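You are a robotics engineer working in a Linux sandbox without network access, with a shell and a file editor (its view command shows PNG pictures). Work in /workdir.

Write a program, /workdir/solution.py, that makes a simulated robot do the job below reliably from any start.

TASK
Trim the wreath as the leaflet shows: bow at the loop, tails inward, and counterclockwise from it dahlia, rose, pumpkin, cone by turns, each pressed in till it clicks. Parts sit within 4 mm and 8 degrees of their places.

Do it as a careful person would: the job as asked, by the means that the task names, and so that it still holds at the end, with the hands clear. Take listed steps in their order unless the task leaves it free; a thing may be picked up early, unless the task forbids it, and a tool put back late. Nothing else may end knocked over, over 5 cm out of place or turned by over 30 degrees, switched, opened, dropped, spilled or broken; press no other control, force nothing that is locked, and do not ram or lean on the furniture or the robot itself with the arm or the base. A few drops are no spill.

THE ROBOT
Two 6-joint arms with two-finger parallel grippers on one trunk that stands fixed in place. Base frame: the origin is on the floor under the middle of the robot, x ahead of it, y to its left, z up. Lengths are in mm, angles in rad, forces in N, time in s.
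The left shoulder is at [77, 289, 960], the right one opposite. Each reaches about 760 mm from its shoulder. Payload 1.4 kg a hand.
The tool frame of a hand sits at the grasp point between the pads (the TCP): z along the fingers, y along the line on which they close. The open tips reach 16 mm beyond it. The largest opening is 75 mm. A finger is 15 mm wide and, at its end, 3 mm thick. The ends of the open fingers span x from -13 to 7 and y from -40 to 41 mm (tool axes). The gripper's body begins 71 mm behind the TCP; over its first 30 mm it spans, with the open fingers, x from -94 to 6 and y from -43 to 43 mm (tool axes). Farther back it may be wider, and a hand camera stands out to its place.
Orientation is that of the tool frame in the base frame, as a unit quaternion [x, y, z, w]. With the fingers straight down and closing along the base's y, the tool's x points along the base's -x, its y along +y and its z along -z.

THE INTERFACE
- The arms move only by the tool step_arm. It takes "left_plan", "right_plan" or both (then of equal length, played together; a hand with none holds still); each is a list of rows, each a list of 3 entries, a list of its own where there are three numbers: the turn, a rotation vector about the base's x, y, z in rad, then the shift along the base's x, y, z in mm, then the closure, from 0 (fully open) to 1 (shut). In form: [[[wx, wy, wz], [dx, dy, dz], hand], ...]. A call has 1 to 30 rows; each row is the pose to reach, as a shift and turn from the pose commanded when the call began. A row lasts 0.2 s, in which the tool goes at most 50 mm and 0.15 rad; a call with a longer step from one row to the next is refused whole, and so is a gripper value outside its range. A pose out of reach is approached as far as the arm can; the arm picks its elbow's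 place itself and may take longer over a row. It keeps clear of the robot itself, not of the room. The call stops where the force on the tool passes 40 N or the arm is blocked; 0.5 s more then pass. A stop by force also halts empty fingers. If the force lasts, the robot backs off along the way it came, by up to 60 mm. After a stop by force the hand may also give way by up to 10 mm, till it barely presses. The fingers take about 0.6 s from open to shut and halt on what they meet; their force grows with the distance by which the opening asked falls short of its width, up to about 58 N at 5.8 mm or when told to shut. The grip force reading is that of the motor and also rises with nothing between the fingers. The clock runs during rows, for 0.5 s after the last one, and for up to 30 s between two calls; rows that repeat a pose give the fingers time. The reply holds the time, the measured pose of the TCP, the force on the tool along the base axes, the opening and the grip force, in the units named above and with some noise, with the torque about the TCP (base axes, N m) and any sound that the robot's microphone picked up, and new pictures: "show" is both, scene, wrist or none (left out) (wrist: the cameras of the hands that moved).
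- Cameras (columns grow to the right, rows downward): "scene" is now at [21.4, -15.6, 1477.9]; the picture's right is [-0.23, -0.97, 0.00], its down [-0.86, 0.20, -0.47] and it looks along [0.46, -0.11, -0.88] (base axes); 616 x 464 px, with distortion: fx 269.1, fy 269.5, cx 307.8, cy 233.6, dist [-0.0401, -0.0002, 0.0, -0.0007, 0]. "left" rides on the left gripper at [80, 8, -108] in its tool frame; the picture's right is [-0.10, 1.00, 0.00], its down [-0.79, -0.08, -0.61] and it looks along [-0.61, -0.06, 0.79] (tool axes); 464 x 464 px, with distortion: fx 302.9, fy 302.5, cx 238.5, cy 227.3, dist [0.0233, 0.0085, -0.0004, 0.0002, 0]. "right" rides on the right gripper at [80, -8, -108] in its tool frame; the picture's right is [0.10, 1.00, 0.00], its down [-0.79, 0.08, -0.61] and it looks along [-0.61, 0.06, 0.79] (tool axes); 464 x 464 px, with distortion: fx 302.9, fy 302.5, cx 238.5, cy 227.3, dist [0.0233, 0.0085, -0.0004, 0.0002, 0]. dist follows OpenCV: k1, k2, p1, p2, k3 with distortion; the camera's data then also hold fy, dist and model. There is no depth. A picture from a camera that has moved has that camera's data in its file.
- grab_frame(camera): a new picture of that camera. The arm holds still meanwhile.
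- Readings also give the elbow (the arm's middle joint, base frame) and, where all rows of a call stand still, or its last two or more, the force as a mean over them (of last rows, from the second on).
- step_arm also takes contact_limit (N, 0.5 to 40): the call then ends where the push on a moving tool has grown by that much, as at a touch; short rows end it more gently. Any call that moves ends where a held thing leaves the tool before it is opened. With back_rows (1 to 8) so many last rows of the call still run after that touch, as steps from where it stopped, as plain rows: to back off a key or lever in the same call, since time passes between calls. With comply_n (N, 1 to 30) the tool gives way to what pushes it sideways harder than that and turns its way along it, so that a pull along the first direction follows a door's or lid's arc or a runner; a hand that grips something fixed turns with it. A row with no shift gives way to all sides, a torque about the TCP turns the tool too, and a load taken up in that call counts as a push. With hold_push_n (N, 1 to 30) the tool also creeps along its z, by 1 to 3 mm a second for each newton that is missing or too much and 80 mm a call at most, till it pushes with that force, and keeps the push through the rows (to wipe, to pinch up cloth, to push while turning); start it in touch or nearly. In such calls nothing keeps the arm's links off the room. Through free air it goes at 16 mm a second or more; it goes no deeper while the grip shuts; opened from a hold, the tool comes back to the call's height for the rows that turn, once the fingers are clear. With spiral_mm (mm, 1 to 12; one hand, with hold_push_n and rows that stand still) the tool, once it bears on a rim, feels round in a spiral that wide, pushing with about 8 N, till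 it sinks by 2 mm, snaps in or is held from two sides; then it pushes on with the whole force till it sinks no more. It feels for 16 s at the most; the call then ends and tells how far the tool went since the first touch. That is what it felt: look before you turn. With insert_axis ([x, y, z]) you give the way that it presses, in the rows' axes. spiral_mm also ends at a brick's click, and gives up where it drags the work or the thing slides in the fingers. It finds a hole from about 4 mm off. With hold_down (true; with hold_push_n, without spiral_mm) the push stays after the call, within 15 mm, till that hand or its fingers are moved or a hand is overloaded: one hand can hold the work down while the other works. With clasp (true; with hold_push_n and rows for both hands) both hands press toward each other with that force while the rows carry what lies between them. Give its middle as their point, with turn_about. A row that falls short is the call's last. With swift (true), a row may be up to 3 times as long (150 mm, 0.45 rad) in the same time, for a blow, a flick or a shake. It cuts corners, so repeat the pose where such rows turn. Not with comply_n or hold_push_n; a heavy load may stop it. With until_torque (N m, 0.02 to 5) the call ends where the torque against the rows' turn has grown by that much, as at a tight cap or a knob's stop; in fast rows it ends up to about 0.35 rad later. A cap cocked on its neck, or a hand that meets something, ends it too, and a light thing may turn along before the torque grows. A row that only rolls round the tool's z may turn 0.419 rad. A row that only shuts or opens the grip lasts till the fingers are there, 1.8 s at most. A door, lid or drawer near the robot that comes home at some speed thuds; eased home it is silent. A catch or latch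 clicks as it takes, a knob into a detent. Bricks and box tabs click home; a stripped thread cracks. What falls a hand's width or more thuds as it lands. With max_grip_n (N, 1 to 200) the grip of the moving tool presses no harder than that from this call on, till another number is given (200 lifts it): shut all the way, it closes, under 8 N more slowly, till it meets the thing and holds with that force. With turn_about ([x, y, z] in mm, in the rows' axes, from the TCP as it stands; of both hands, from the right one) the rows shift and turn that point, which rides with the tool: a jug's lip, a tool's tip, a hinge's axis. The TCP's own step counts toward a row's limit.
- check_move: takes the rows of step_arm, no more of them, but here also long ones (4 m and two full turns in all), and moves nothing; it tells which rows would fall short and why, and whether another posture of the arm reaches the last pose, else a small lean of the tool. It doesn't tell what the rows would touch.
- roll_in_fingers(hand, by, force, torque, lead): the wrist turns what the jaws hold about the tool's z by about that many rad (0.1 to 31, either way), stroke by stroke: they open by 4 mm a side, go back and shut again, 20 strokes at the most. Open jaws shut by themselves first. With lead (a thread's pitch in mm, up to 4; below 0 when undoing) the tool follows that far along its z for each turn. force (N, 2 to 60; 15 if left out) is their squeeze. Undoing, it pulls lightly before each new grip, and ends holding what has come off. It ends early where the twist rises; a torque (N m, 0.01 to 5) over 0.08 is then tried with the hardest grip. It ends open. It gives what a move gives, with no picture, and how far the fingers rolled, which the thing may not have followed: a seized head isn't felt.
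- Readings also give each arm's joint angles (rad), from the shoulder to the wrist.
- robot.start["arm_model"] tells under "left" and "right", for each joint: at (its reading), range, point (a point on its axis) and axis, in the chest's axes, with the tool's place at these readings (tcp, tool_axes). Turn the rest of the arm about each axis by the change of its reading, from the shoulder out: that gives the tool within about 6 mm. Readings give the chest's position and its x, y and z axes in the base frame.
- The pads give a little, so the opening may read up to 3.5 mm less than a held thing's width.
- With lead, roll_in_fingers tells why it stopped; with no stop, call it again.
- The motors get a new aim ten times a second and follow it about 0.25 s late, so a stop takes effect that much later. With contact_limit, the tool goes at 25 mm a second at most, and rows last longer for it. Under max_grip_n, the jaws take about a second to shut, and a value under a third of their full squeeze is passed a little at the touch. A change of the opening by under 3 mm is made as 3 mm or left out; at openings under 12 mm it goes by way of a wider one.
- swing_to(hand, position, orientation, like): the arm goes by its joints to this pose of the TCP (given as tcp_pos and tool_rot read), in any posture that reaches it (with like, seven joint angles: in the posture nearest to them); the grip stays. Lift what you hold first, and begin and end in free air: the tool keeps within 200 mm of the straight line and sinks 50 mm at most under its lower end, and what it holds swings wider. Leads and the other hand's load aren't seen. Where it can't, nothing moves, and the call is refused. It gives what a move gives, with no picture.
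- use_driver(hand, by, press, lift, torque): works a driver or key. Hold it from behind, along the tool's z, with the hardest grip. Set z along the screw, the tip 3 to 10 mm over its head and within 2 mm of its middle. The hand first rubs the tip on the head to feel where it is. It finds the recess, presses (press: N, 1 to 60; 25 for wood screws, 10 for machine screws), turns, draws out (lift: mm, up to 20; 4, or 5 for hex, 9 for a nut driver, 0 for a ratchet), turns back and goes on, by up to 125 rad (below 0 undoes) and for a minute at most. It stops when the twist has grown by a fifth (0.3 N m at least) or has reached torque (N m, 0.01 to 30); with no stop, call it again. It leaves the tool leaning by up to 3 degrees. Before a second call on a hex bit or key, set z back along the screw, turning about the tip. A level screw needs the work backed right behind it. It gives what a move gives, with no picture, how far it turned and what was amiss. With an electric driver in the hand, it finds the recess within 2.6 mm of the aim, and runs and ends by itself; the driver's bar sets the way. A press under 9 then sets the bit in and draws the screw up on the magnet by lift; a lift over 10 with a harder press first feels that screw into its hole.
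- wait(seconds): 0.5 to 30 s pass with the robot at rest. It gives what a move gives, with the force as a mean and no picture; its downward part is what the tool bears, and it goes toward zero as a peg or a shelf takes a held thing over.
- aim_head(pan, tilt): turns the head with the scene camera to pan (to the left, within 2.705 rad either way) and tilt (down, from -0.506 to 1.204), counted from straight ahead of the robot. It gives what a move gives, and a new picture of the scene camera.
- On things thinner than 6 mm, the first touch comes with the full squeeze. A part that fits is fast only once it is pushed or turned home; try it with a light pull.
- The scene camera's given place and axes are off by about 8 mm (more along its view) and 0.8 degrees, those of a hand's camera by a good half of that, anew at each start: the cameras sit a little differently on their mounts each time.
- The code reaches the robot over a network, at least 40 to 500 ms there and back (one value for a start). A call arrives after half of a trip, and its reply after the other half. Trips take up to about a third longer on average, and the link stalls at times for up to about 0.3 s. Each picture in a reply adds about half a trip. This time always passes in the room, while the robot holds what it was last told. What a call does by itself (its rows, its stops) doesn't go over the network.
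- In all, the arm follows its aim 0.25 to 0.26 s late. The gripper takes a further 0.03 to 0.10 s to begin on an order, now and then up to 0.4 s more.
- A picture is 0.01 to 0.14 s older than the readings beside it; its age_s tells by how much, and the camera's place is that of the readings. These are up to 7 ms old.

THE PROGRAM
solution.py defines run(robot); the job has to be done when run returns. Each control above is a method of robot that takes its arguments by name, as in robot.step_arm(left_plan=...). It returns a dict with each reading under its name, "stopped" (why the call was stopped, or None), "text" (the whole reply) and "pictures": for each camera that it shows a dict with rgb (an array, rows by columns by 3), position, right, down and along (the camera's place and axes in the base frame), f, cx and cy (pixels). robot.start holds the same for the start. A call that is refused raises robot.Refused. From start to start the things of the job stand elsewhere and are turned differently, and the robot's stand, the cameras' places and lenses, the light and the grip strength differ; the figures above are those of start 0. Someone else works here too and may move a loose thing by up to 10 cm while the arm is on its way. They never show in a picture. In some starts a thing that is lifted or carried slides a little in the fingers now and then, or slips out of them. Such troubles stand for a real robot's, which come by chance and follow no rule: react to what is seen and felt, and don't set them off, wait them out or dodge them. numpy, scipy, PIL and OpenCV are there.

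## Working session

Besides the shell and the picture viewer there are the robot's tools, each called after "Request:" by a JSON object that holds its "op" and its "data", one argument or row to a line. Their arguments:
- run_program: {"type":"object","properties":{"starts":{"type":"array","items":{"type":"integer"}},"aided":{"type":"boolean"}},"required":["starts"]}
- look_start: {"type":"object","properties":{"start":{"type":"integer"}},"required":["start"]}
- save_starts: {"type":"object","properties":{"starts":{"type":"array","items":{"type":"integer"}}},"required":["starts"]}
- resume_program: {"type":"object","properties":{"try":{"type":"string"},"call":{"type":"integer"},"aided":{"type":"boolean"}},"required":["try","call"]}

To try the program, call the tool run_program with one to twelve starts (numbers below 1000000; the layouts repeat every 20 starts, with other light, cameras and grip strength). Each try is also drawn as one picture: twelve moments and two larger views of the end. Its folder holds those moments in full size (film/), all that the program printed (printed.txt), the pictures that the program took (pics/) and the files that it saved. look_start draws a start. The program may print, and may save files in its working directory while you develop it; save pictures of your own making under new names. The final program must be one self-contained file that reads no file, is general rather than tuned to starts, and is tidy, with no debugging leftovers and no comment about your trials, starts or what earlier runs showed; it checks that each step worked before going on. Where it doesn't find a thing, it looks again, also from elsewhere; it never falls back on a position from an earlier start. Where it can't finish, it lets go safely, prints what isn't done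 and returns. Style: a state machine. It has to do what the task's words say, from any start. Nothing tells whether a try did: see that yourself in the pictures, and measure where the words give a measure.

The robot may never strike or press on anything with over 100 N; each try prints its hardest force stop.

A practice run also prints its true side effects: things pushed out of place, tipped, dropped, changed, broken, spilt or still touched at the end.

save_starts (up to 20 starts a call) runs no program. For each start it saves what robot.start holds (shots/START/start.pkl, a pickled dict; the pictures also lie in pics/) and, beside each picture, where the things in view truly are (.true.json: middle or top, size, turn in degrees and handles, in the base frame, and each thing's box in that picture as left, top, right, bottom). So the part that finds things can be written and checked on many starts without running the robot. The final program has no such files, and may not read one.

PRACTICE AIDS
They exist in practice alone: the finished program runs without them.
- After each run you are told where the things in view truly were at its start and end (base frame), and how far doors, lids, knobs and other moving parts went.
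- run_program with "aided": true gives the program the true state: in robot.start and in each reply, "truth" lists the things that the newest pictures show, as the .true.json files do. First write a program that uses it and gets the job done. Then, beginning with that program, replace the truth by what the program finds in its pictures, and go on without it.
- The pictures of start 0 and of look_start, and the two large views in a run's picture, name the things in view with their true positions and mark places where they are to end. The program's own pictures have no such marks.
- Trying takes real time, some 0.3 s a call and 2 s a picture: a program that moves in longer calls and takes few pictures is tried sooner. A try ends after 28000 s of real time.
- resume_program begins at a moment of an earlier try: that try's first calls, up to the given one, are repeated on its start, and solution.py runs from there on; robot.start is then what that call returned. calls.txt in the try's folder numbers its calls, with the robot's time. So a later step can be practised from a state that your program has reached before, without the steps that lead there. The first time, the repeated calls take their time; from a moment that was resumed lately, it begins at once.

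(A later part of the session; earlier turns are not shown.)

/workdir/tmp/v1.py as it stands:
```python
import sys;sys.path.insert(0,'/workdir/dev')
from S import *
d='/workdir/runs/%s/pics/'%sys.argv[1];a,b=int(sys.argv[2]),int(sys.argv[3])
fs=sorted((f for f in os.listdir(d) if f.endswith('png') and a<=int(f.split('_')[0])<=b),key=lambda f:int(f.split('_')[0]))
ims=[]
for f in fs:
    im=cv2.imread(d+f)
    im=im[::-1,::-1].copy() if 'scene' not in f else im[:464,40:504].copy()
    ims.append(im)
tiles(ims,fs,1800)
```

View /workdir/tmp/m2.png

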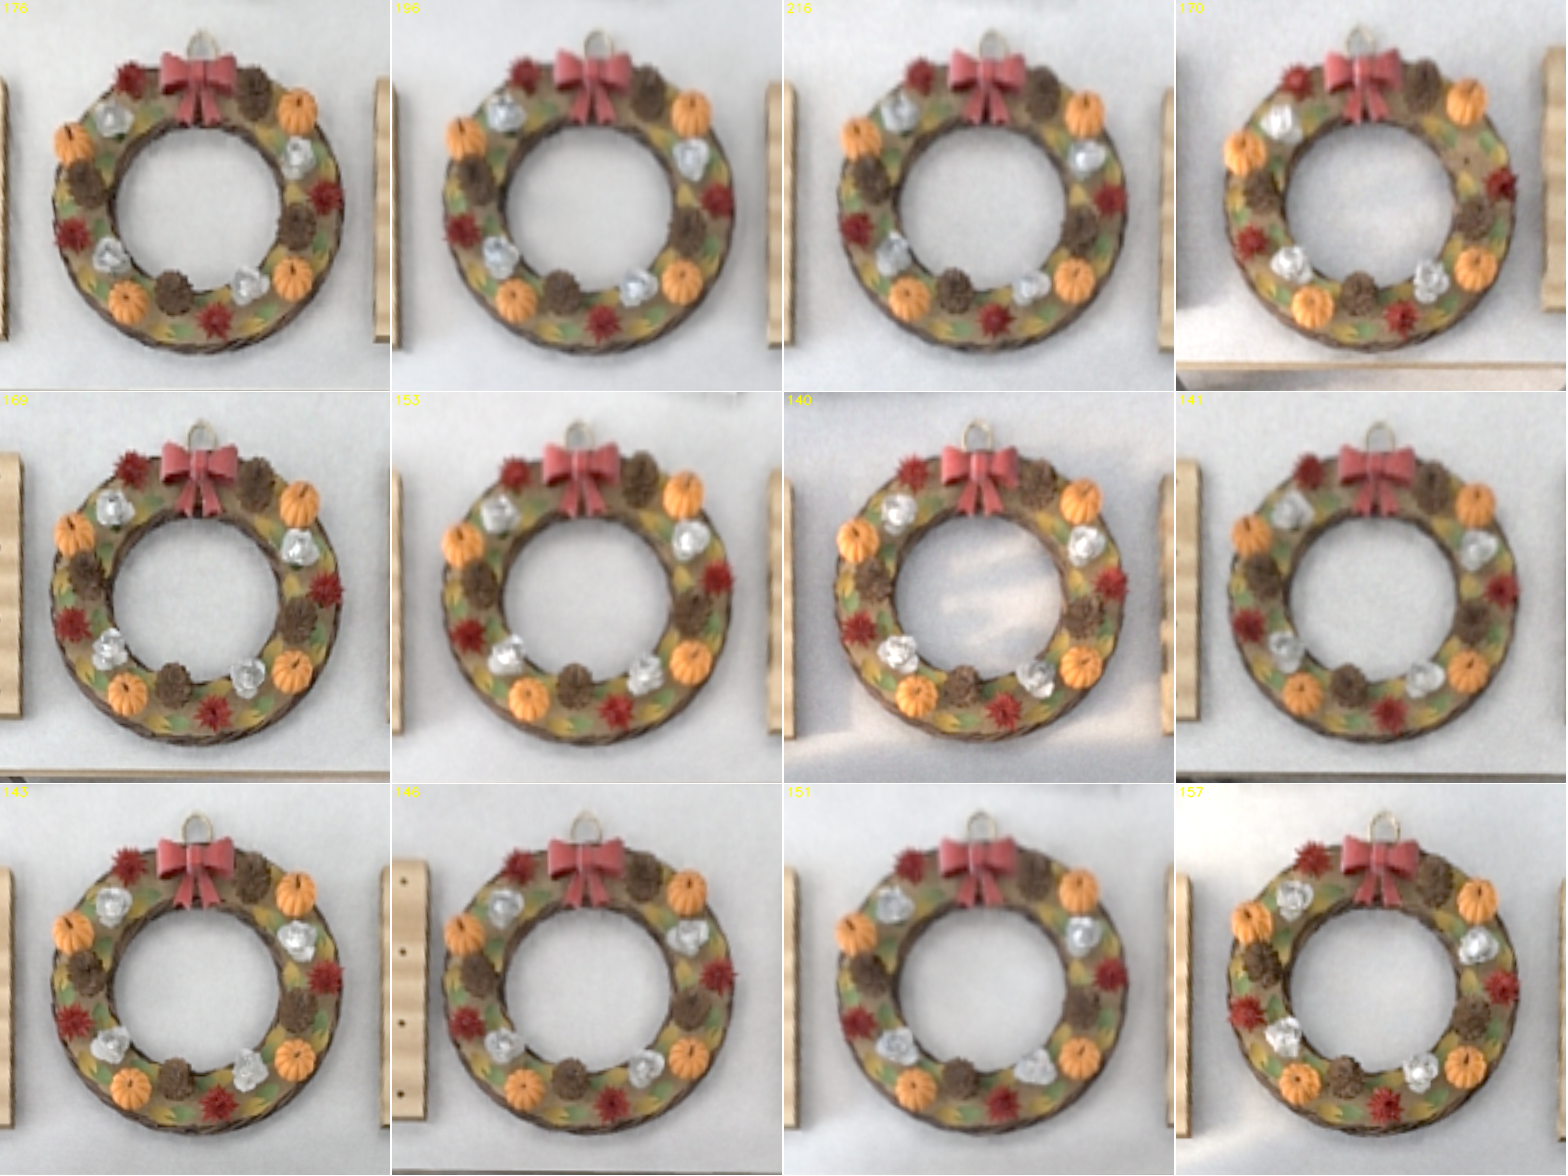

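```bash
cd /workdir; cat src/d_body.py src/h_space.py src/i_pilot.py
```

```text
# ---------------------------------------------------------------- moving the arms

CRUISING_ROWS = 25
FELL_SHORT = "a row fell short"


def eased(length, pace):
    """Shares of a way, as long as so many of the longest rows, for rows that start and end gently."""
    for count in itertools.count(1):
        speeds = np.minimum(0.3 * np.minimum(np.arange(count) + 1, count - np.arange(count)), pace)
        if speeds.sum() >= length:
            return np.cumsum(speeds) / speeds.sum()


class Setback(Exception):
    """A step hasn't worked."""


class Body:
    """Both arms, moved by their true poses as far as the calibration knows them."""

    def __init__(self, robot):
        self.robot = robot
        self.reading = dict(robot.start)
        self.clicks = 0
        self.aim = None
        self.play = dict.fromkeys(HANDS, 0.0)
        self.closure = {hand: float(np.clip(1 - self.width(hand) / FULL_OPENING, 0, 1)) for hand in HANDS}
        self.models = {hand: ArmModel(hand, self.read(hand).inverse() @ given_pose(robot.start["pictures"][hand]))
                       for hand in HANDS}

    def read(self, hand):
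        return Pose(np.array(self.reading[hand + "_tcp_pos"], float),
                    Rotation.from_quat(self.reading[hand + "_tool_rot"]).as_matrix())

    def width(self, hand):
        return float(self.reading[hand + "_width"])

    def force(self, hand):
        return np.array(self.reading[hand + "_wrist_force"], float)

    def q(self, hand):
        """The joint angles, with the play of the first joint taken out."""
        return inverse(hand, self.read(hand)) - np.eye(6)[0] * self.play[hand]

    def tool(self, hand):
        return self.models[hand].tool(self.q(hand))

    def call(self, control, **arguments):
        before = {hand: self.q(hand)[0] for hand in HANDS}
        try:
            reply = getattr(self.robot, control)(**arguments)
        except self.robot.Refused as refusal:
            raise Setback(f"the robot refused {control} ({refusal})") from refusal
        self.reading.update(reply)
        self.clicks += bool(re.search(r"heard:.*(snap|click)", reply["text"]))
        for hand in HANDS:
            slack = self.play[hand] + self.q(hand)[0] - before[hand]
            self.play[hand] = np.clip(slack, -ArmModel.BASE_PLAY, ArmModel.BASE_PLAY)
        return reply

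    def still(self, hand):
        """Waits till an arm has stopped swinging and creeping."""
        for attempt in range(6):
            before = self.read(hand)
            self.call("wait", seconds=0.5)
            if before.gap(self.read(hand))[0] < 0.6:
                break

    def look(self, hand):
        """A picture of a hand's camera, with the arm at rest."""
        self.still(hand)
        view = View(hand, self.call("grab_frame", camera=hand)["pictures"][hand])
        view.q = self.q(hand)
        return self.repose(view)

    def repose(self, view):
        """Gives a hand's picture the camera pose of the present calibration."""
        model = self.models[view.camera]
        view.pose = model.tool(view.q) @ model.mount()
        return view

    def follow(self, hand, path, pace=1.0, rest=0, start=None):
        """Moves through a list of joint angles; tells why it was stopped, or None.

        The path counts from where the arm is, or, while it pushes, from the start it was aimed at.
        """
        path = np.vstack([self.q(hand) if start is None else start, path])
        fine = np.concatenate([np.linspace(a, b, 40, endpoint=False) for a, b in zip(path, path[1:])] + [path[-1:]])
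        poses = forward(hand, fine)[0]
        shift = norm(np.diff(poses.pos, axis=0)) / 44.0
        swing = norm(turn_vector(poses.rot[1:] @ np.swapaxes(poses.rot[:-1], 1, 2))) / 0.135
        bend = np.abs(np.diff(fine[:, :3], axis=0)).max(1) / 0.1
        rows = np.r_[0, np.cumsum(np.maximum.reduce([shift, swing, bend]) + 1e-9)]
        calls = int(np.ceil(rows[-1] / pace / CRUISING_ROWS))
        for number in range(calls):
            marks = np.r_[0, eased(rows[-1] / calls, pace), np.ones(rest)] + number
            stations = np.stack([np.interp(marks * rows[-1] / calls, rows, joint) for joint in fine.T], 1)
            stopped = self.step(hand, stations[0], stations[1:])
            if stopped:
                return stopped
        return None

    def step(self, hand, origin, stations):
        """One call with these joint angles as its rows, counted from an origin; tells why it was stopped, or None.

        The arm is left aimed at the last row that it could take; a stop by force clears the aim.
        """
        aims, start = forward(hand, stations)[0], forward(hand, origin)[0]
        turns, shifts = turn_vector(aims.rot @ start.rot.T), aims.pos - start.pos
        plan = [[a, b, self.closure[hand]] for a, b in zip(turns.tolist(), shifts.tolist())]
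        reply = self.call("step_arm", **{hand + "_plan": plan})
        short = re.search(r"as far as the arm can: row (\d+)", reply["text"])
        self.aim = None if reply["stopped"] else [origin, *stations][int(short[1]) - 1 if short else -1]
        return reply["stopped"] or (FELL_SHORT if short else None)

    def straight(self, hand, goal, pace):
        """Moves the tool along a line, as far as the arm reaches; tells why it was stopped, or None."""
        here = self.tool(hand)
        count = 1 + int(here.gap(goal)[0] / 25 + here.gap(goal)[1] / 0.15)
        path = self.models[hand].joints(here.towards(goal, np.arange(1, count + 1) / count))
        return self.follow(hand, np.clip(path, JOINT_LOW - 0.03, JOINT_HIGH + 0.03), pace)

    def settle(self, hand, goal, within, tries):
        """Corrects what the soft joints leave of a move, less strictly each time; tells how far off the tool is."""
        self.still(hand)
        for attempt in range(tries):
            if self.tool(hand).gap(goal)[0] < within * (1 + 0.5 * attempt) or self.straight(hand, goal, pace=0.3):
                break
        return self.tool(hand).gap(goal)[0]

    def grip(self, hand, opening):
        closure = float(np.clip(1 - opening / FULL_OPENING, 0, 1))
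        if closure != self.closure[hand]:
            self.closure[hand] = closure
            self.step(hand, self.q(hand), np.array([self.q(hand)] * 2))
        return self.width(hand)
# ---------------------------------------------------------------- free space

CLUTTER_Z = 822.0
BATCH = 100
PLATE_MIDDLE, PLATE_HALF = np.array([50.0, 0.0, 750.0]), np.array([122.0, 412.0, 144.0])
TRUNK_MIDDLE, TRUNK_HALF = np.array([0.0, 0.0, 1200.0]), np.array([75.0, 110.0, 320.0])
FINGER_SECTIONS = np.array([[16, -6, 6, 2.5], [0, -20, 7, 6], [-20, -38, 8, 11], [-40, -57, 9, 20],
                            [-50, -88, 10, 24], [-66, -92, 11, 24]], float)


def finger_spheres():
    spheres = []
    for z in (14.5, 10.5, 6, 1, -5, -12, -20, -30, -42, -57):
        low, high, thick = (np.interp(-z, -FINGER_SECTIONS[:, 0], column) for column in FINGER_SECTIONS.T[1:])
        count = 2 + int((high - low - thick) / max(6.0, 1.1 * thick))
        spheres += [(x, thick / 2, z, thick / 2) for x in np.linspace(low + thick / 2, high - thick / 2, count)]
    return np.array(spheres)


FINGER = finger_spheres()
PALM = np.array([(x, y, -75, 16) for x in (-80, -56, -32, -8) for y in (-28, 0, 28)]
                + [(-44, 0, z, 33) for z in (-100, -125, -150)]
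                + [(-85, 0, -97, 20), (88, 0, -118, 19), (55, 0, -117, 14), (30, 0, -117, 14), (5, 0, -117, 14)], float)


def hand_spheres(opening, load=None):
    """Centres and radii of spheres that fill a hand and what it holds, in the tool's frame."""
    spheres = np.vstack([FINGER, FINGER * [1, -1, 1, 1], PALM])
    if load is not None:
        centres, radii = load.kind.spheres()
        spheres = np.vstack([spheres, np.c_[load.pose.place(centres), radii]])
    slides = np.zeros((len(spheres), 3))
    slides[:2 * len(FINGER), 1] = np.repeat([0.5, -0.5], len(FINGER))
    return spheres[:, :3] + np.multiply.outer(opening, slides), spheres[:, 3]


def link_spheres(hand, q):
    """Centres and radii of spheres that fill the arm behind the hand."""
    shoulder, elbow, wrist, flange = np.moveaxis(forward(hand, q)[1], -2, 0)
    across = np.cross(UP, wrist - arm_base(hand))
    motor = flange + 62.0 * unit(np.cross(flange - wrist, across))
    forearm = [wrist + share * (elbow - wrist) for share in (0.25, 0.5, 0.75)]
    centres = [flange, motor, wrist, elbow, (shoulder + elbow) / 2, *forearm]
    return np.stack(centres, -2), np.array([45.0, 42.0, 64.0, 66.0, 50.0, 52.0, 52.0, 52.0])


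def arm_spheres(hand, q, tool, opening, load=None):
    centres, radii = hand_spheres(opening, load)
    links, link_radii = link_spheres(hand, q)
    return np.concatenate([tool.place(centres), links], -2), np.r_[radii, link_radii]


def sphere_gaps(centres, radii, others, other_radii):
    """The smallest gap between two sets of spheres."""
    if centres.ndim > others.ndim and len(centres) > BATCH:
        return np.concatenate([sphere_gaps(some, radii, others, other_radii) for some in np.array_split(centres, 2)])
    square = ((centres ** 2).sum(-1)[..., :, None] + (others ** 2).sum(-1)[..., None, :]
              - 2 * centres @ np.swapaxes(others, -1, -2))
    return (np.sqrt(np.maximum(square, 0)) - radii[:, None] - other_radii).min((-1, -2))


def own_gap(hand, q, opening, load=None):
    """The gap that the robot reckons between an arm and its trunk, its plate and that arm's own foot."""
    tool, joints = forward(hand, q)
    centres, radii = arm_spheres(hand, q, tool, opening, load)
    plate, trunk = box_distance(centres - PLATE_MIDDLE, PLATE_HALF), box_distance(centres - TRUNK_MIDDLE, TRUNK_HALF)
    shoulder, elbow = np.moveaxis(joints, -2, 0)[:2]
    foot = np.stack([shoulder - 60 * UP, shoulder, shoulder + (elbow - shoulder) / 3], -2)
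    to_foot = sphere_gaps(tool.place(PALM[:, :3]), PALM[:, 3], foot, np.array([72.0, 72.0, 60.0]))
    return np.minimum((np.minimum(plate, trunk) - radii).min(-1), to_foot)


def room_distance(room, points):
    """To the wall, the leaflet and whatever stands on the next table."""
    x, y = np.moveaxis(in_plan(room.leaflet, points[..., :2]), -1, 0)
    rise, z = unit(LEAFLET_RISE), points[..., 2] - TABLE_Z
    leaflet = np.maximum.reduce([z * rise[0] - x * rise[2], np.abs(y) - LEAFLET_WIDTH / 2, z - LEAFLET_RISE[2]]) - 12
    neighbour = np.maximum(room.left - points[..., 1], z - 170)
    return np.minimum.reduce([points[..., 1] - room.wall, leaflet, neighbour])


def table_distance(room, points):
    """To the table and the boards on it."""
    xy, z = points[..., :2], points[..., 2]
    block = np.maximum(box_distance(in_plan(room.block, xy), BLOCK_HALF[:2] + 3), z - TABLE_Z - 2 * BLOCK_HALF[2])
    boards = [np.maximum(board.outline(in_plan(board.where, xy)), z - BOARD_Z) for board in room.boards]
    return np.minimum.reduce([z - TABLE_Z, block, *boards])


def parts_distance(parts, points):
    flat = points.reshape(-1, 3)
    distance = np.full(len(flat), 99.0)
    low = np.flatnonzero(flat[:, 2] < CLUTTER_Z + 40)
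    x, y = flat[low, :2].T
    for part in parts:
        close = low[(np.abs(x - part.middle[0]) < 80) & (np.abs(y - part.middle[1]) < 80)]
        distance[close] = np.minimum(distance[close], part.distance(flat[close]))
    return distance.reshape(points.shape[:-1])
# ---------------------------------------------------------------- finding ways and viewpoints

REST = np.array([0.0, -0.25, 1.65, 0.2, np.pi / 2, 0.0])


def grid_of(*axes):
    return [values.ravel() for values in np.meshgrid(*axes, indexing="ij")]


def in_open_view(local):
    """Whether points in a hand camera's axes fall into the picture and clear of the open hand."""
    x, y = np.moveaxis(local[..., :2] / np.maximum(local[..., 2:], 1e-3), -1, 0)
    return (np.abs(x) < 0.68) & (y > -0.68) & ((y < -0.16) | ((np.abs(x) < 0.18) & (y < 0.3)))


class Pilot:
    """Moves the arms through the free air above the things on the table."""

    def __init__(self, body):
        self.body = body
        self.room = None
        self.loads = dict.fromkeys(HANDS)

    def spheres(self, hand, q=None):
        q = self.body.q(hand) if q is None else q
        return arm_spheres(hand, q, self.body.models[hand].tool(q), self.body.width(hand), self.loads[hand])

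    def air(self, hand, q, mind_other=True):
        """The room that an arm has at these joint angles."""
        if q.ndim > 1 and len(q) > 4 * BATCH:
            return np.concatenate([self.air(hand, some, mind_other) for some in np.array_split(q, 2)])
        centres, radii = self.spheres(hand, q)
        distance = np.minimum(centres[..., 2] - CLUTTER_Z, room_distance(self.room, centres))
        room = np.minimum((distance - radii).min(-1), own_gap(hand, q, self.body.width(hand), self.loads[hand]))
        if mind_other:
            room = np.minimum(room, sphere_gaps(centres, radii, *self.spheres(OTHER[hand])))
        return room

    def _free(self, hand, start, goal, margin):
        """Whether the straight way in joint space keeps the margin, or at least what its ends have."""
        shares = np.linspace(0, 1, 3 + int(np.abs(goal - start).max() / 0.045))[:, None]
        room = self.air(hand, start + shares * (goal - start))
        along = np.abs(goal - start).max() * shares[:, 0]
        needed = np.minimum(room[0] + 40 * along, room[-1] + 40 * along[::-1]) - 2
        return (room >= np.minimum(needed, margin)).all()

    def way(self, hand, goal, margin=12.0):
        """The joint angles at the ends and corners of a free way to the goal, or None.

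        Short steps into roomier air branch out from both ends, till two branches see each other.
        """
        trees = [[self.body.q(hand)]], [[goal]]
        pair, random = [tree[0] for tree in trees], np.random.default_rng(0)
        for attempt in range(240):
            if pair and self._free(hand, pair[0][-1], pair[1][-1], margin):
                return self._shortened(hand, pair[0] + pair[1][::-1], margin)
            mine, theirs = trees if attempt % 2 else trees[::-1]
            branch, pair = mine[int(len(mine) * random.uniform() ** 0.5)], None
            stops = branch[-1] + random.uniform(0.02, 0.35, (32, 1)) * random.normal(size=(32, 6))
            stops = np.clip(stops, JOINT_LOW + 0.02, JOINT_HIGH - 0.02)
            worth = np.minimum(self.air(hand, stops), 30.0 + attempt) - 25 * norm(stops - theirs[0][0])
            for stop in stops[np.argsort(40 * stretch(stops) - worth)[:3]]:
                roomy = self.air(hand, stop) > min(margin, self.air(hand, branch[-1]))
                if roomy and self._free(hand, branch[-1], stop, margin):
                    mine.append(branch + [stop])
                    nearest = min(theirs, key=lambda other: norm(other[-1] - stop))
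                    pair = [mine[-1], nearest] if attempt % 2 else [nearest, mine[-1]]
                    break
        return None

    def _shortened(self, hand, stops, margin):
        way, here = stops[:1], 0
        while here < len(stops) - 1:
            here = next(far for far in range(len(stops) - 1, here, -1)
                        if far == here + 1 or self._free(hand, stops[here], stops[far], margin))
            way.append(stops[here])
        return way

    def travel(self, hand, goal):
        """Goes to these joint angles; tells whether it got there."""
        if joint_room(goal) < -0.03 or self.air(hand, goal, mind_other=False) < -3:
            return False
        for within in (12.0, 25.0):
            way = self.way(hand, goal)
            if way is None or any(self.body.follow(hand, [b], start=a) for a, b in zip(way, way[1:])):
                return False
            self.body.still(hand)
            shift, swing = self.body.tool(hand).gap(self.body.models[hand].tool(goal))
            if shift < within and swing < 0.09:
                return True
        return False

    def rest(self, hand):
        if np.abs(self.body.q(hand) - REST).max() < 0.06:
            return True
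        return self.travel(hand, REST) if self.room else not self.body.follow(hand, [REST])

    def viewpoints(self, hand, target, distances, margin=12.0, mind_other=True):
        """Joint angles and camera poses from which the open hand's camera sees a point."""
        model = self.body.models[hand]
        swing, lean, roll, distance, drop = grid_of(rad(np.arange(-90, 91, 18)), rad(np.arange(-20, 81, 10)),
                                                    rad(np.arange(-90, 91, 30)), distances, [0.42, 0.2])
        rot = leaning(outward(hand, target) + swing, lean, roll)
        mount = model.mount()
        sight = unit(np.c_[0 * drop, -drop, 1 + 0 * drop]) * distance[:, None]
        tools = Pose(target - apply(rot, mount.place(sight)), rot)
        q = model.joints(tools)
        good = np.flatnonzero((joint_room(q) > 0.03) & (stretch(q) < 0.75) & (tools.pos[:, 2] > CLUTTER_Z))
        good = good[self.air(hand, q[good], mind_other=mind_other) > margin]
        return q[good], tools[good] @ mount
```

```bash
cd /workdir
cat runs/02[6-9]_*/printed.txt runs/034*/printed.txt | grep Setback | sed 's/dahlia\|rose\|pumpkin\|cone\|bow/X/' | sort | uniq -c | sort -rn
cat > solution.py <<'E'
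def run(robot):
    s = robot.start
    print(s["text"])
    for camera in ("left", "scene"):
        r = robot.grab_frame(camera=camera)
        print([(t["name"], t["centre"]) for t in r.get("truth", []) if "rose" in t["name"]])
E
```

```text
     64 Setback: no X is where one seemed to be.
     54 Setback: the X didn't find its hole.
     19 Setback: the fingers missed the X.
     18 Setback: the X is no longer there.
      9 Setback: the X is out of reach.
      7 Setback: the way to the X is blocked.
      6 Setback: the X has slid in the fingers.
      4 Setback: the X has slipped out of the fingers.
      4 Setback: a part lies beyond the cameras' reach.
      2 Setback: the ring's holes aren't where they were.
      2 Setback: the right hand was stopped at the ring.
      2 Setback: the right hand didn't get to its rest.
      2 Setback: the right hand didn't get through.
      2 Setback: the X doesn't show in the fingers.
      1 Setback: the X is stuck.
```

Request:
{"op": "resume_program", "data": {
  "try": "034_start170",
  "call": 342,
  "aided": true
}}

```text
start 170: the program ran to its end; ended at 582 s after 2 calls; force stops 0; side effects: wr rose0 is still touched; picture: runs/035_start170/film.png
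truly, at the start (base frame, mm): wreath ring middle [506.0, -42.0, 749.0], turned -88.0 degrees; dahlia pick middle [576.0, -512.0, 762.0], turned 57.0 degrees; rose pick middle [322.0, 365.0, 764.0], turned -105.0 degrees; pumpkin pick middle [461.0, -464.0, 758.0], turned -178.0 degrees; cone pick middle [401.0, 374.0, 759.0], turned 113.0 degrees; dahlia pick middle [555.0, 333.0, 753.0], turned -51.0 degrees; rose pick middle [336.0, 278.0, 764.0], turned -111.0 degrees; pumpkin pick middle [455.0, -265.0, 776.0], turned -90.0 degrees; cone pick middle [375.0, -265.0, 781.0], turned -90.0 degrees; dahlia pick middle [383.0, -458.0, 762.0], turned -130.0 degrees; rose pick middle [538.0, 206.0, 770.0], turned -90.0 degrees; pumpkin pick middle [321.0, 198.0, 762.0], turned 122.0 degrees; dahlia pick middle [329.0, -355.0, 762.0], turned 1.0 degrees; pumpkin pick middle [656.0, -452.0, 758.0], turned -127.0 degrees; cone pick middle [557.0, -394.0, 759.0], turned -83.0 degrees; ribbon bow middle [664.0, -299.0, 760.0], turned -116.0 degrees
truly, at the end (base frame, mm): wreath ring middle [503.0, -42.0, 749.0], turned -88.0 degrees; dahlia pick middle [485.0, -185.0, 766.0], turned 123.0 degrees; rose pick middle [341.0, 334.0, 778.0], turned 91.0 degrees; pumpkin pick middle [461.0, -464.0, 758.0], turned -178.0 degrees; cone pick middle [401.0, 374.0, 759.0], turned 113.0 degrees; dahlia pick middle [601.0, 33.0, 766.0], turned -129.0 degrees; rose pick middle [336.0, 278.0, 764.0], turned -111.0 degrees; pumpkin pick middle [455.0, -265.0, 776.0], turned -90.0 degrees; cone pick middle [375.0, -265.0, 781.0], turned -90.0 degrees; dahlia pick middle [429.0, 87.0, 766.0], turned -75.0 degrees; rose pick middle [538.0, 206.0, 770.0], turned -90.0 degrees; pumpkin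 pick middle [321.0, 198.0, 762.0], turned 122.0 degrees; cone pick middle [615.0, 285.0, 781.0], turned -90.0 degrees; dahlia pick middle [345.0, -73.0, 766.0], turned -34.0 degrees; rose pick middle [710.0, 293.0, 764.0], turned 159.0 degrees; pumpkin pick middle [656.0, -452.0, 758.0], turned -127.0 degrees
clock: 581.9
left_tcp_pos: [357.7, 348.3, 782.4]
left_tool_rot: [-0.43, 0.902, 0.009, 0.028]
left_wrist_force: [1.1, 0.8, -0.5]
left_mean force: [0.0, -0.29, -0.35]
left_wrist_torque: [-0.01, 0.0, 0.0]
left_width: 26.0
left_grasp_force: 56.0
left_joint angles: [-0.232, 0.466, 0.0, 2.091, 0.536, 1.6, 0.656]
left_elbow: [195.1, 332.0, 1196.0]
right_tcp_pos: [485.7, -299.7, 1267.4]
right_tool_rot: [-0.002, 0.718, 0.001, 0.696]
right_wrist_force: [-0.3, 0.2, 0.3]
right_mean force: [0.08, 0.38, -0.02]
right_wrist_torque: [0.03, -0.03, -0.02]
right_width: 74.8
right_grasp_force: 0.1
right_joint angles: [-0.002, -0.243, 0.0, 1.632, 0.213, 1.566, -0.002]
right_elbow: [17.0, -300.1, 1216.0]
chest position: [0.1, -0.2, 960.0]
chest axes: [[1.0, 0.0, 0.0], [0.0, 1.0, 0.0], [0.0, 0.0, 1.0]]
head pan, tilt: [-0.002, 1.0]
[('rose pick', [341.0, 334.0, 778.0]), ('rose pick', [336.0, 278.0, 764.0])]
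[('rose pick', [341.0, 334.0, 778.0]), ('rose pick', [336.0, 278.0, 764.0]), ('rose pick', [538.0, 206.0, 770.0]), ('rose pick', [710.0, 293.0, 764.0])]
```

```bash
cd /workdir; cp tmp/final_034.py tmp/keep.py; ls runs/035_start170/pics runs/035_start170; python3 tmp/v1.py 035_start170 0 1000; cat src/l_plans.py
```

```text
runs/035_start170:
calls.txt
film
film.png
pics
printed.txt
solution.py

runs/035_start170/pics:
390_left.json
390_left.png
391_scene.json
391_scene.png
# ---------------------------------------------------------------- choosing grips, seats and passes

ROUNDABOUT = rad(np.arange(0, 360, 10))
PASS_COST = 1.0
PASS_Z = 905.0
STEADY_REACH = 590.0
STEM_WIDTH, STEM_RISK = 15.0, 1.5
CAMERA = np.array([80.0, 0.0, -108.0])
FINGER_END = np.array([5.0, 0.0, 16.0])


@dataclass
class Grips:
    """Ways to grip a kind of part: the tool's poses in the part's frame and the widths that the fingers read.

    Grips of a family differ only by a turn about the stem of a round part. Only the firm ones can press it in.
    """
    tools: Pose
    widths: np.ndarray
    families: np.ndarray
    firm: np.ndarray
    costs: np.ndarray

    def held(self, kind, index):
        return Part(kind, self.tools[index].inverse())


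@functools.cache
def grips_of(kind):
    if kind.round:
        holds = [(kind.waist * UP, ROUNDABOUT, kind.width, max(5.0, 38.0 - kind.waist), True, 0.0),
                 (13.5 * UP, ROUNDABOUT, STEM_WIDTH, 11.0, False, 0.3)]
    else:
        holds = [(kind.waist * UP, rad([90, 270]), kind.width, 9.0, True, 0.0),
                 (13.5 * UP, ROUNDABOUT[::3], STEM_WIDTH, 11.0, False, 0.3),
                 ([-41.0, 0.0, 23.7], rad([0, 180]), 53.0, 9.0, True, 0.3),
                 ([0.0, 35.0, 32.0], rad([90, 270]), 37.0, 8.0, False, 0.3),
                 ([0.0, -35.0, 32.0], rad([90, 270]), 37.0, 8.0, False, 0.3)]
    columns = []
    for number, (point, yaws, width, depth, firm, cost) in enumerate(holds):
        yaw, lean = grid_of(yaws, np.arange(-180, 180, 5))
        rot = leaning(yaw, rad(lean))
        tools = Pose(point - depth * rot[..., 2], rot)
        centres, radii = hand_spheres(width + 8)
        clear = (kind.distance(tools.place(centres)) - radii).min(1) > 0
        sightline = 3 * UP + unit(tools.place(CAMERA) - 3 * UP)[:, None] * np.arange(18.0, 70.0, 3.0)[:, None]
        blind = kind.round and firm and kind.distance(sightline).min(1) < kind.head[0].rough
        family = 1000 * number + lean + (0 if kind.round else 10000 * yaw)
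        columns.append([np.broadcast_to(column, clear.shape + np.shape(column)[1:])[clear]
                        for column in (tools.pos, rot, width, family, firm, cost + 0.4 * blind)])
    pos, rot, widths, families, firm, costs = map(np.concatenate, zip(*columns))
    return Grips(Pose(pos, rot), widths, np.unique(families, return_inverse=True)[1], firm, costs)


def way_up(tools, loaded=False):
    """The way in which a hand rises: a little back if it leans far, and along its fingers' faces if it is empty."""
    closing, along = tools.rot[..., 1], tools.rot[..., 2]
    direction = UP - 0.35 * soft(angle_between(along, -UP) - rad(46), rad(15))[..., None] * along
    return unit(direction if loaded else direction - (direction * closing).sum(-1, keepdims=True) * closing)


def lifted(tools, opening, load=None):
    """These poses, raised till the hand is in the free air."""
    centres, radii = hand_spheres(opening, load)
    rise = np.maximum(CLUTTER_Z + 14 - (tools.place(centres)[..., 2] - radii).min(-1), 0)
    direction = way_up(tools, load is not None)
    return tools.shifted(direction * (rise / direction[..., 2])[..., None])


def backed(tools, distance):
    return tools.shifted(-distance * tools.rot[..., 2])


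def tightness(gap):
    return np.exp(-np.maximum(gap, -30) / 3.0)


@dataclass
class Grasp:
    """A planned pose of a hand, how far it opens there and how it then holds the part."""
    hand: str
    tool: Pose
    opening: float
    width: float
    held: Part
    cost: float


class Planner:
    """Rates poses of the hands among the things on the table; a lower cost is better."""

    def __init__(self, pilot):
        self.pilot, self.body, self.room = pilot, pilot.body, pilot.room
        self.filled = set()
        self.loose = []

    def placed(self):
        return [seated(self.room.ring, hole) for hole in sorted(self.filled)]

    def free_holes(self, kind):
        return [hole for hole, due in enumerate(HOLE_KINDS) if due is kind and hole not in self.filled]

    def is_mistaken(self, part):
        """Whether a part that was found is really one of those that are in, or the ring's dark rim."""
        buried = Ring.outline(part.middle[:2] - self.room.ring.where[:2]) < 5 and part.middle[2] < BOARD_Z + 5
        return buried or any(norm((part.middle - other.middle)[:2]) < 22 for other in self.placed())

    def hole_of(self, part):
        """The hole in which a loose part stands as it should, or None."""
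        for hole in self.free_holes(part.kind):
            seat = seated(self.room.ring, hole)
            askew = angle_between(part.axis, UP) if part.kind.round else part.pose.gap(seat.pose)[1]
            if norm(part.middle - seat.middle) < 9 and askew < rad(10 if part.kind.round else 6):
                return hole
        return None

    def sockets(self):
        free = np.delete(self.room.ring.holes(), sorted(self.filled), 0)
        return np.vstack([free] + [rack.holes() for rack in self.room.racks])

    def pose_costs(self, hand, tools, openings, rise=100.0):
        """For a hand that comes down to these poses and rises from them."""
        costs, openings = np.full(len(tools.pos), np.inf), np.broadcast_to(openings, len(tools.pos))
        good = np.flatnonzero((tools.rot[:, 2, 2] < -0.4) & (np.abs(tools.rot[:, 2, 1]) < 0.55))
        good = good[joint_room(self.body.models[hand].joints(tools[good])) > 0]
        for some in np.array_split(good, 1 + len(good) // (8 * BATCH)):
            kept, values = self._reached_costs(hand, tools[some], openings[some], rise)
            costs[some[kept]] = values
        return costs

    def _reached_costs(self, hand, tools, openings, rise):
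        """The indices of the poses that are clear of all fixed things, and their costs."""
        model, good, costs = self.body.models[hand], np.arange(len(openings)), np.zeros(len(openings))
        for height in (rise, rise / 3, 0.0):
            poses = tools[good].shifted(height * way_up(tools[good]))
            q = model.joints(poses)
            centres, radii = arm_spheres(hand, q, poses, openings[good])
            fixed = room_distance(self.room, centres)
            if not height:
                fixed = np.minimum(fixed, table_distance(self.room, centres))
            fixed = np.minimum((fixed - radii).min(1), 0.6 * (own_gap(hand, q, openings[good]) - 3))
            costs[good] = np.maximum(costs[good], tightness(fixed) + stretch(q))
            good, centres = (values[(fixed > -1) & (joint_room(q) > 0)] for values in (good, centres))
        swept = centres[:, None] + way_up(tools[good])[:, None, None] * np.array([0.0, 12.0, 26.0])[:, None, None]
        placed, loose = ((parts_distance(parts, swept) - radii).min((1, 2)) for parts in (self.placed(), self.loose))
        return good, costs[good] + tightness(placed) + tightness(0.6 * loose + 2)

    def seat_costs(self, hand, hole, tools, widths):
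        """For setting a part into a hole; a lean of about 30 degrees shows the peg and presses well.

        A stretched arm is unsteady, so a hand first takes the holes that are hard for the other one.
        """
        reaches = np.array([norm((self.room.ring.holes() - arm_base(each))[:, :2]) for each in (hand, OTHER[hand])])
        mine, theirs = reaches + np.maximum(reaches - STEADY_REACH, 0) ** 2 / 45
        nearness = theirs - mine
        better_left = min(0.002 * (nearness[self.free_holes(HOLE_KINDS[hole])].max() - nearness[hole]), 0.5)
        lean = np.arctan2(-tools.rot[:, 2, 0], -tools.rot[:, 2, 2])
        cramped = np.minimum(tightness(self.finger_room(tools, widths) - 1), 0.5)
        awkward = (lean - rad(28)) ** 2 + 1.5 * soft(-lean - rad(12), rad(20))
        return self.pose_costs(hand, tools.shifted(5 * UP), widths + 8, 92.0) + better_left + awkward + cramped

    @staticmethod
    def finger_room(tools, widths):
        """How far the fingertips stay above the ring."""
        x, y, z = np.moveaxis(tools.rot[..., 2, :], -1, 0)
        return tools.pos[..., 2] - 6 * np.abs(x) - (widths / 2 + 2.5) * np.abs(y) + 16 * z - BOARD_Z

    def grip_costs(self, hand, kind):
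        """For each grip, the cost of setting a part that this hand holds so into the best of its holes."""
        grips = grips_of(kind)
        best = np.full(grips.families.max() + 1, np.inf)
        for hole in self.free_holes(kind):
            tools = seated(self.room.ring, hole).pose @ grips.tools[grips.firm]
            costs = self.seat_costs(hand, hole, tools, grips.widths[grips.firm])
            np.minimum.at(best, grips.families[grips.firm], costs)
        return best[grips.families] + grips.costs

    def best_seat(self, hand, held):
        """The cost, the hole and the part's axes there for what a hand holds."""
        options = []
        for hole in self.free_holes(held.kind):
            seat = seated(self.room.ring, hole).pose
            yaws = rad(np.arange(0, 360, 4) if held.kind.round else np.linspace(-3, 3, 5))
            rots = seat.rot @ axis_turn(2, yaws)
            tools = Pose(seat.pos, rots) @ held.pose.inverse()
            askew = 0 if held.kind.round else 200 * yaws ** 2
            costs = self.seat_costs(hand, hole, tools, self.body.width(hand)) + askew
            options.append((costs.min(), hole, rots[costs.argmin()]))
        return min(options, key=lambda option: option[0])

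    def best_press(self, crown, opening):
        """The hand and its pose for pressing with the fingertips on the top of a part."""
        swing, lean = grid_of(rad(np.arange(-180, 180, 15)), rad(np.arange(0, 61, 5)))
        tools = Pose(crown - apply(leaning(swing, lean), FINGER_END), leaning(swing, lean))
        costs = {hand: self.pose_costs(hand, tools, opening, 60.0) + (lean / rad(45)) ** 2 for hand in HANDS}
        hand = min(HANDS, key=lambda hand: costs[hand].min())
        return hand, tools[costs[hand].argmin()]

    def best_grasp(self, hand, part, shunned=()):
        """How a hand best takes a part from the table; a lying one may be met askew."""
        kind, grips = part.kind, grips_of(part.kind)
        upright = kind.round and angle_between(part.axis, UP) < rad(20)
        if kind.round and not upright:
            part = Part(kind, Pose(part.pose.pos, frame(part.axis, np.cross(UP, part.axis))))
        passed = PASS_COST + min(self.grip_costs(OTHER[hand], kind).min(), PASS_COST + 0.5)
        onward = np.minimum(self.grip_costs(hand, kind), passed + grips.costs)
        if upright:
            skews, rolls, shorts = [0], [0], [0.0, 3.5, 7.0]
        elif kind.round:
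            skews, rolls, shorts = range(-90, 91, 15), [0], [0.0, 3.5, 8.0]
        else:
            skews, rolls, shorts = range(-15, 16, 15), range(-45, 46, 15), [0.0]
        downward = (part.pose @ grips.tools).rot[:, 2, 2] < -0.1
        index, skew, roll, margin, short = grid_of(np.flatnonzero(downward & (grips.firm | (not upright))),
                                                   rad(skews), rad(rolls), [11.0, 20.0], shorts)
        least = onward[index] + (skew ** 2 + roll ** 2) / rad(35) ** 2 + short / 12 + (short / 8) ** 4
        by_stem = grips.widths[index] == STEM_WIDTH
        least, short = least + by_stem * (STEM_RISK + short / 4), short - 2.5 * by_stem
        best = Grasp(hand, part.pose, FULL_OPENING, kind.width, part, np.inf)
        for some in np.array_split(np.argsort(least), 1 + len(least) // (30 * BATCH)):
            if least[some[0]] >= best.cost:
                break
            tools, widths = part.pose @ grips.tools[index[some]], grips.widths[index[some]]
            rot = axis_turn(2, skew[some]) @ tools.rot @ axis_turn(0, roll[some])
            tools = backed(Pose(backed(tools, -6.0).pos, rot), (6.0 + short - 14 * np.abs(np.sin(roll)))[some, None])
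            openings = np.minimum(widths + margin[some], FULL_OPENING)
            costs = least[some] + self.pose_costs(hand, tools, openings)
            good = np.flatnonzero(costs < best.cost)
            centres, radii = hand_spheres(openings[good])
            costs[good] += tightness((part.distance(tools[good].place(centres)) - radii).min(1))
            for tool in shunned:
                costs[good] += np.exp(-(tools.gap(tool)[1] / 0.3) ** 2)[good] * (tools.gap(tool)[0] < 20)[good]
            i = costs.argmin()
            if costs[i] < best.cost:
                best = Grasp(hand, tools[i], openings[i], widths[i], part.on(tools[i].inverse()), costs[i])
        return best

    def best_pass(self, giver, held):
        """The best pass of a part to the other hand, for that hand to set it in or to pass it back; or None."""
        taker, grips, width = OTHER[giver], grips_of(held.kind), self.body.width(giver)
        options = list(itertools.islice(self.passes(giver, held, width, self.grip_costs(taker, held.kind)), 1))
        back, facing = self.grip_costs(giver, held.kind), grips.tools.rot[:, :, 2]
        alike = facing @ (-UP if held.kind.round else facing[back.argmin()])
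        for option in itertools.islice(self.passes(giver, held, width, grips.costs + np.maximum(alike + 0.3, 0)), 6):
            if any(other[1].cost < PASS_COST + back.min() + 0.9 for other in options):
                break
            grasp = option[1]
            second = next(self.passes(taker, grasp.held, grasp.width, back), None)
            grasp.cost += PASS_COST + (second[1].cost if second else 3.0)
            options.append(option)
        return min(options, key=lambda option: option[1].cost, default=None)

    def passes(self, giver, held, width, costs):
        """Passes above the ring into different grips of these costs, the best first: the giver's pose and the grasp."""
        taker, grips = OTHER[giver], grips_of(held.kind)
        index = np.flatnonzero(costs < 4)[::2 if held.kind.round else 1]
        tools, gaps = held.pose @ grips.tools, np.full(len(costs), np.inf)
        for mine, my_back, theirs, their_back in ((0, 0, 14, 0), (12, 0, 0, 0), (0, 0, 14, 12), (12, 12, 0, 0),
                                                  (0, 0, 14, 30), (12, 30, 0, 0)):
            centres, radii = hand_spheres(grips.widths[index] + theirs)
            centres = (backed(tools[index], their_back).place(centres) + my_back * UP).astype(np.float32)
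            giving = map(np.float32, hand_spheres(width + mine))
            gaps[index] = np.minimum(gaps[index], sphere_gaps(centres, radii, *giving))
            index = index[gaps[index] > 3.5]
        costs = costs + tightness(gaps - 3)
        middle = lift(self.room.ring.where[:2], PASS_Z)
        swing, lean, roll, nearer = grid_of(rad(np.arange(-50, 51, 25)), rad(np.arange(10, 111, 20)),
                                            rad(np.arange(-120, 121, 24)), [0.0, 60.0])
        givers = Pose(middle - np.outer(nearer, [1.0, 0.0, -0.4]), leaning(outward(giver, middle) + swing, lean, roll))
        givers = givers[joint_room(self.body.models[giver].joints(backed(givers, 55))) > 0.05]
        q = self.body.models[giver].joints(givers)
        good = (joint_room(q) > 0.05) & (self.pilot.air(giver, q, mind_other=False) > 5)
        which, index = grid_of(np.flatnonzero(good), index[np.argsort(costs[index])[:120]])
        takers = givers[which] @ tools[index]
        taken, before = (self.body.models[taker].joints(backed(takers, distance)) for distance in (0, 55))
        costs = costs[index] + stretch(q[which]) + np.maximum(stretch(taken), stretch(before))
        costs[np.minimum(joint_room(taken), joint_room(before)) < 0] = np.inf
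        for attempt in range(600 if len(costs) else 0):
            i = costs.argmin()
            if np.isfinite(costs[i]) and all(self._arms_clear(giver, q[which[i]], each[i]) for each in (taken, before)):
                width, then_held = grips.widths[index[i]], grips.held(held.kind, index[i])
                yield givers[which[i]], Grasp(taker, takers[i], width + 14, width, then_held, costs[i])
                costs[tools.gap(tools[index[i]])[1][index] < 0.4] = np.inf
            costs[i] = np.inf

    def _arms_clear(self, giver, q, taken):
        """Whether the taker is in the free air and each arm's links are clear of the other arm."""
        taker = OTHER[giver]
        return (self.pilot.air(taker, taken, mind_other=False) > 5
                and sphere_gaps(*link_spheres(giver, q), *self.pilot.spheres(taker, taken)) > 8
                and sphere_gaps(*link_spheres(taker, taken), *self.pilot.spheres(giver, q)) > 8)
```

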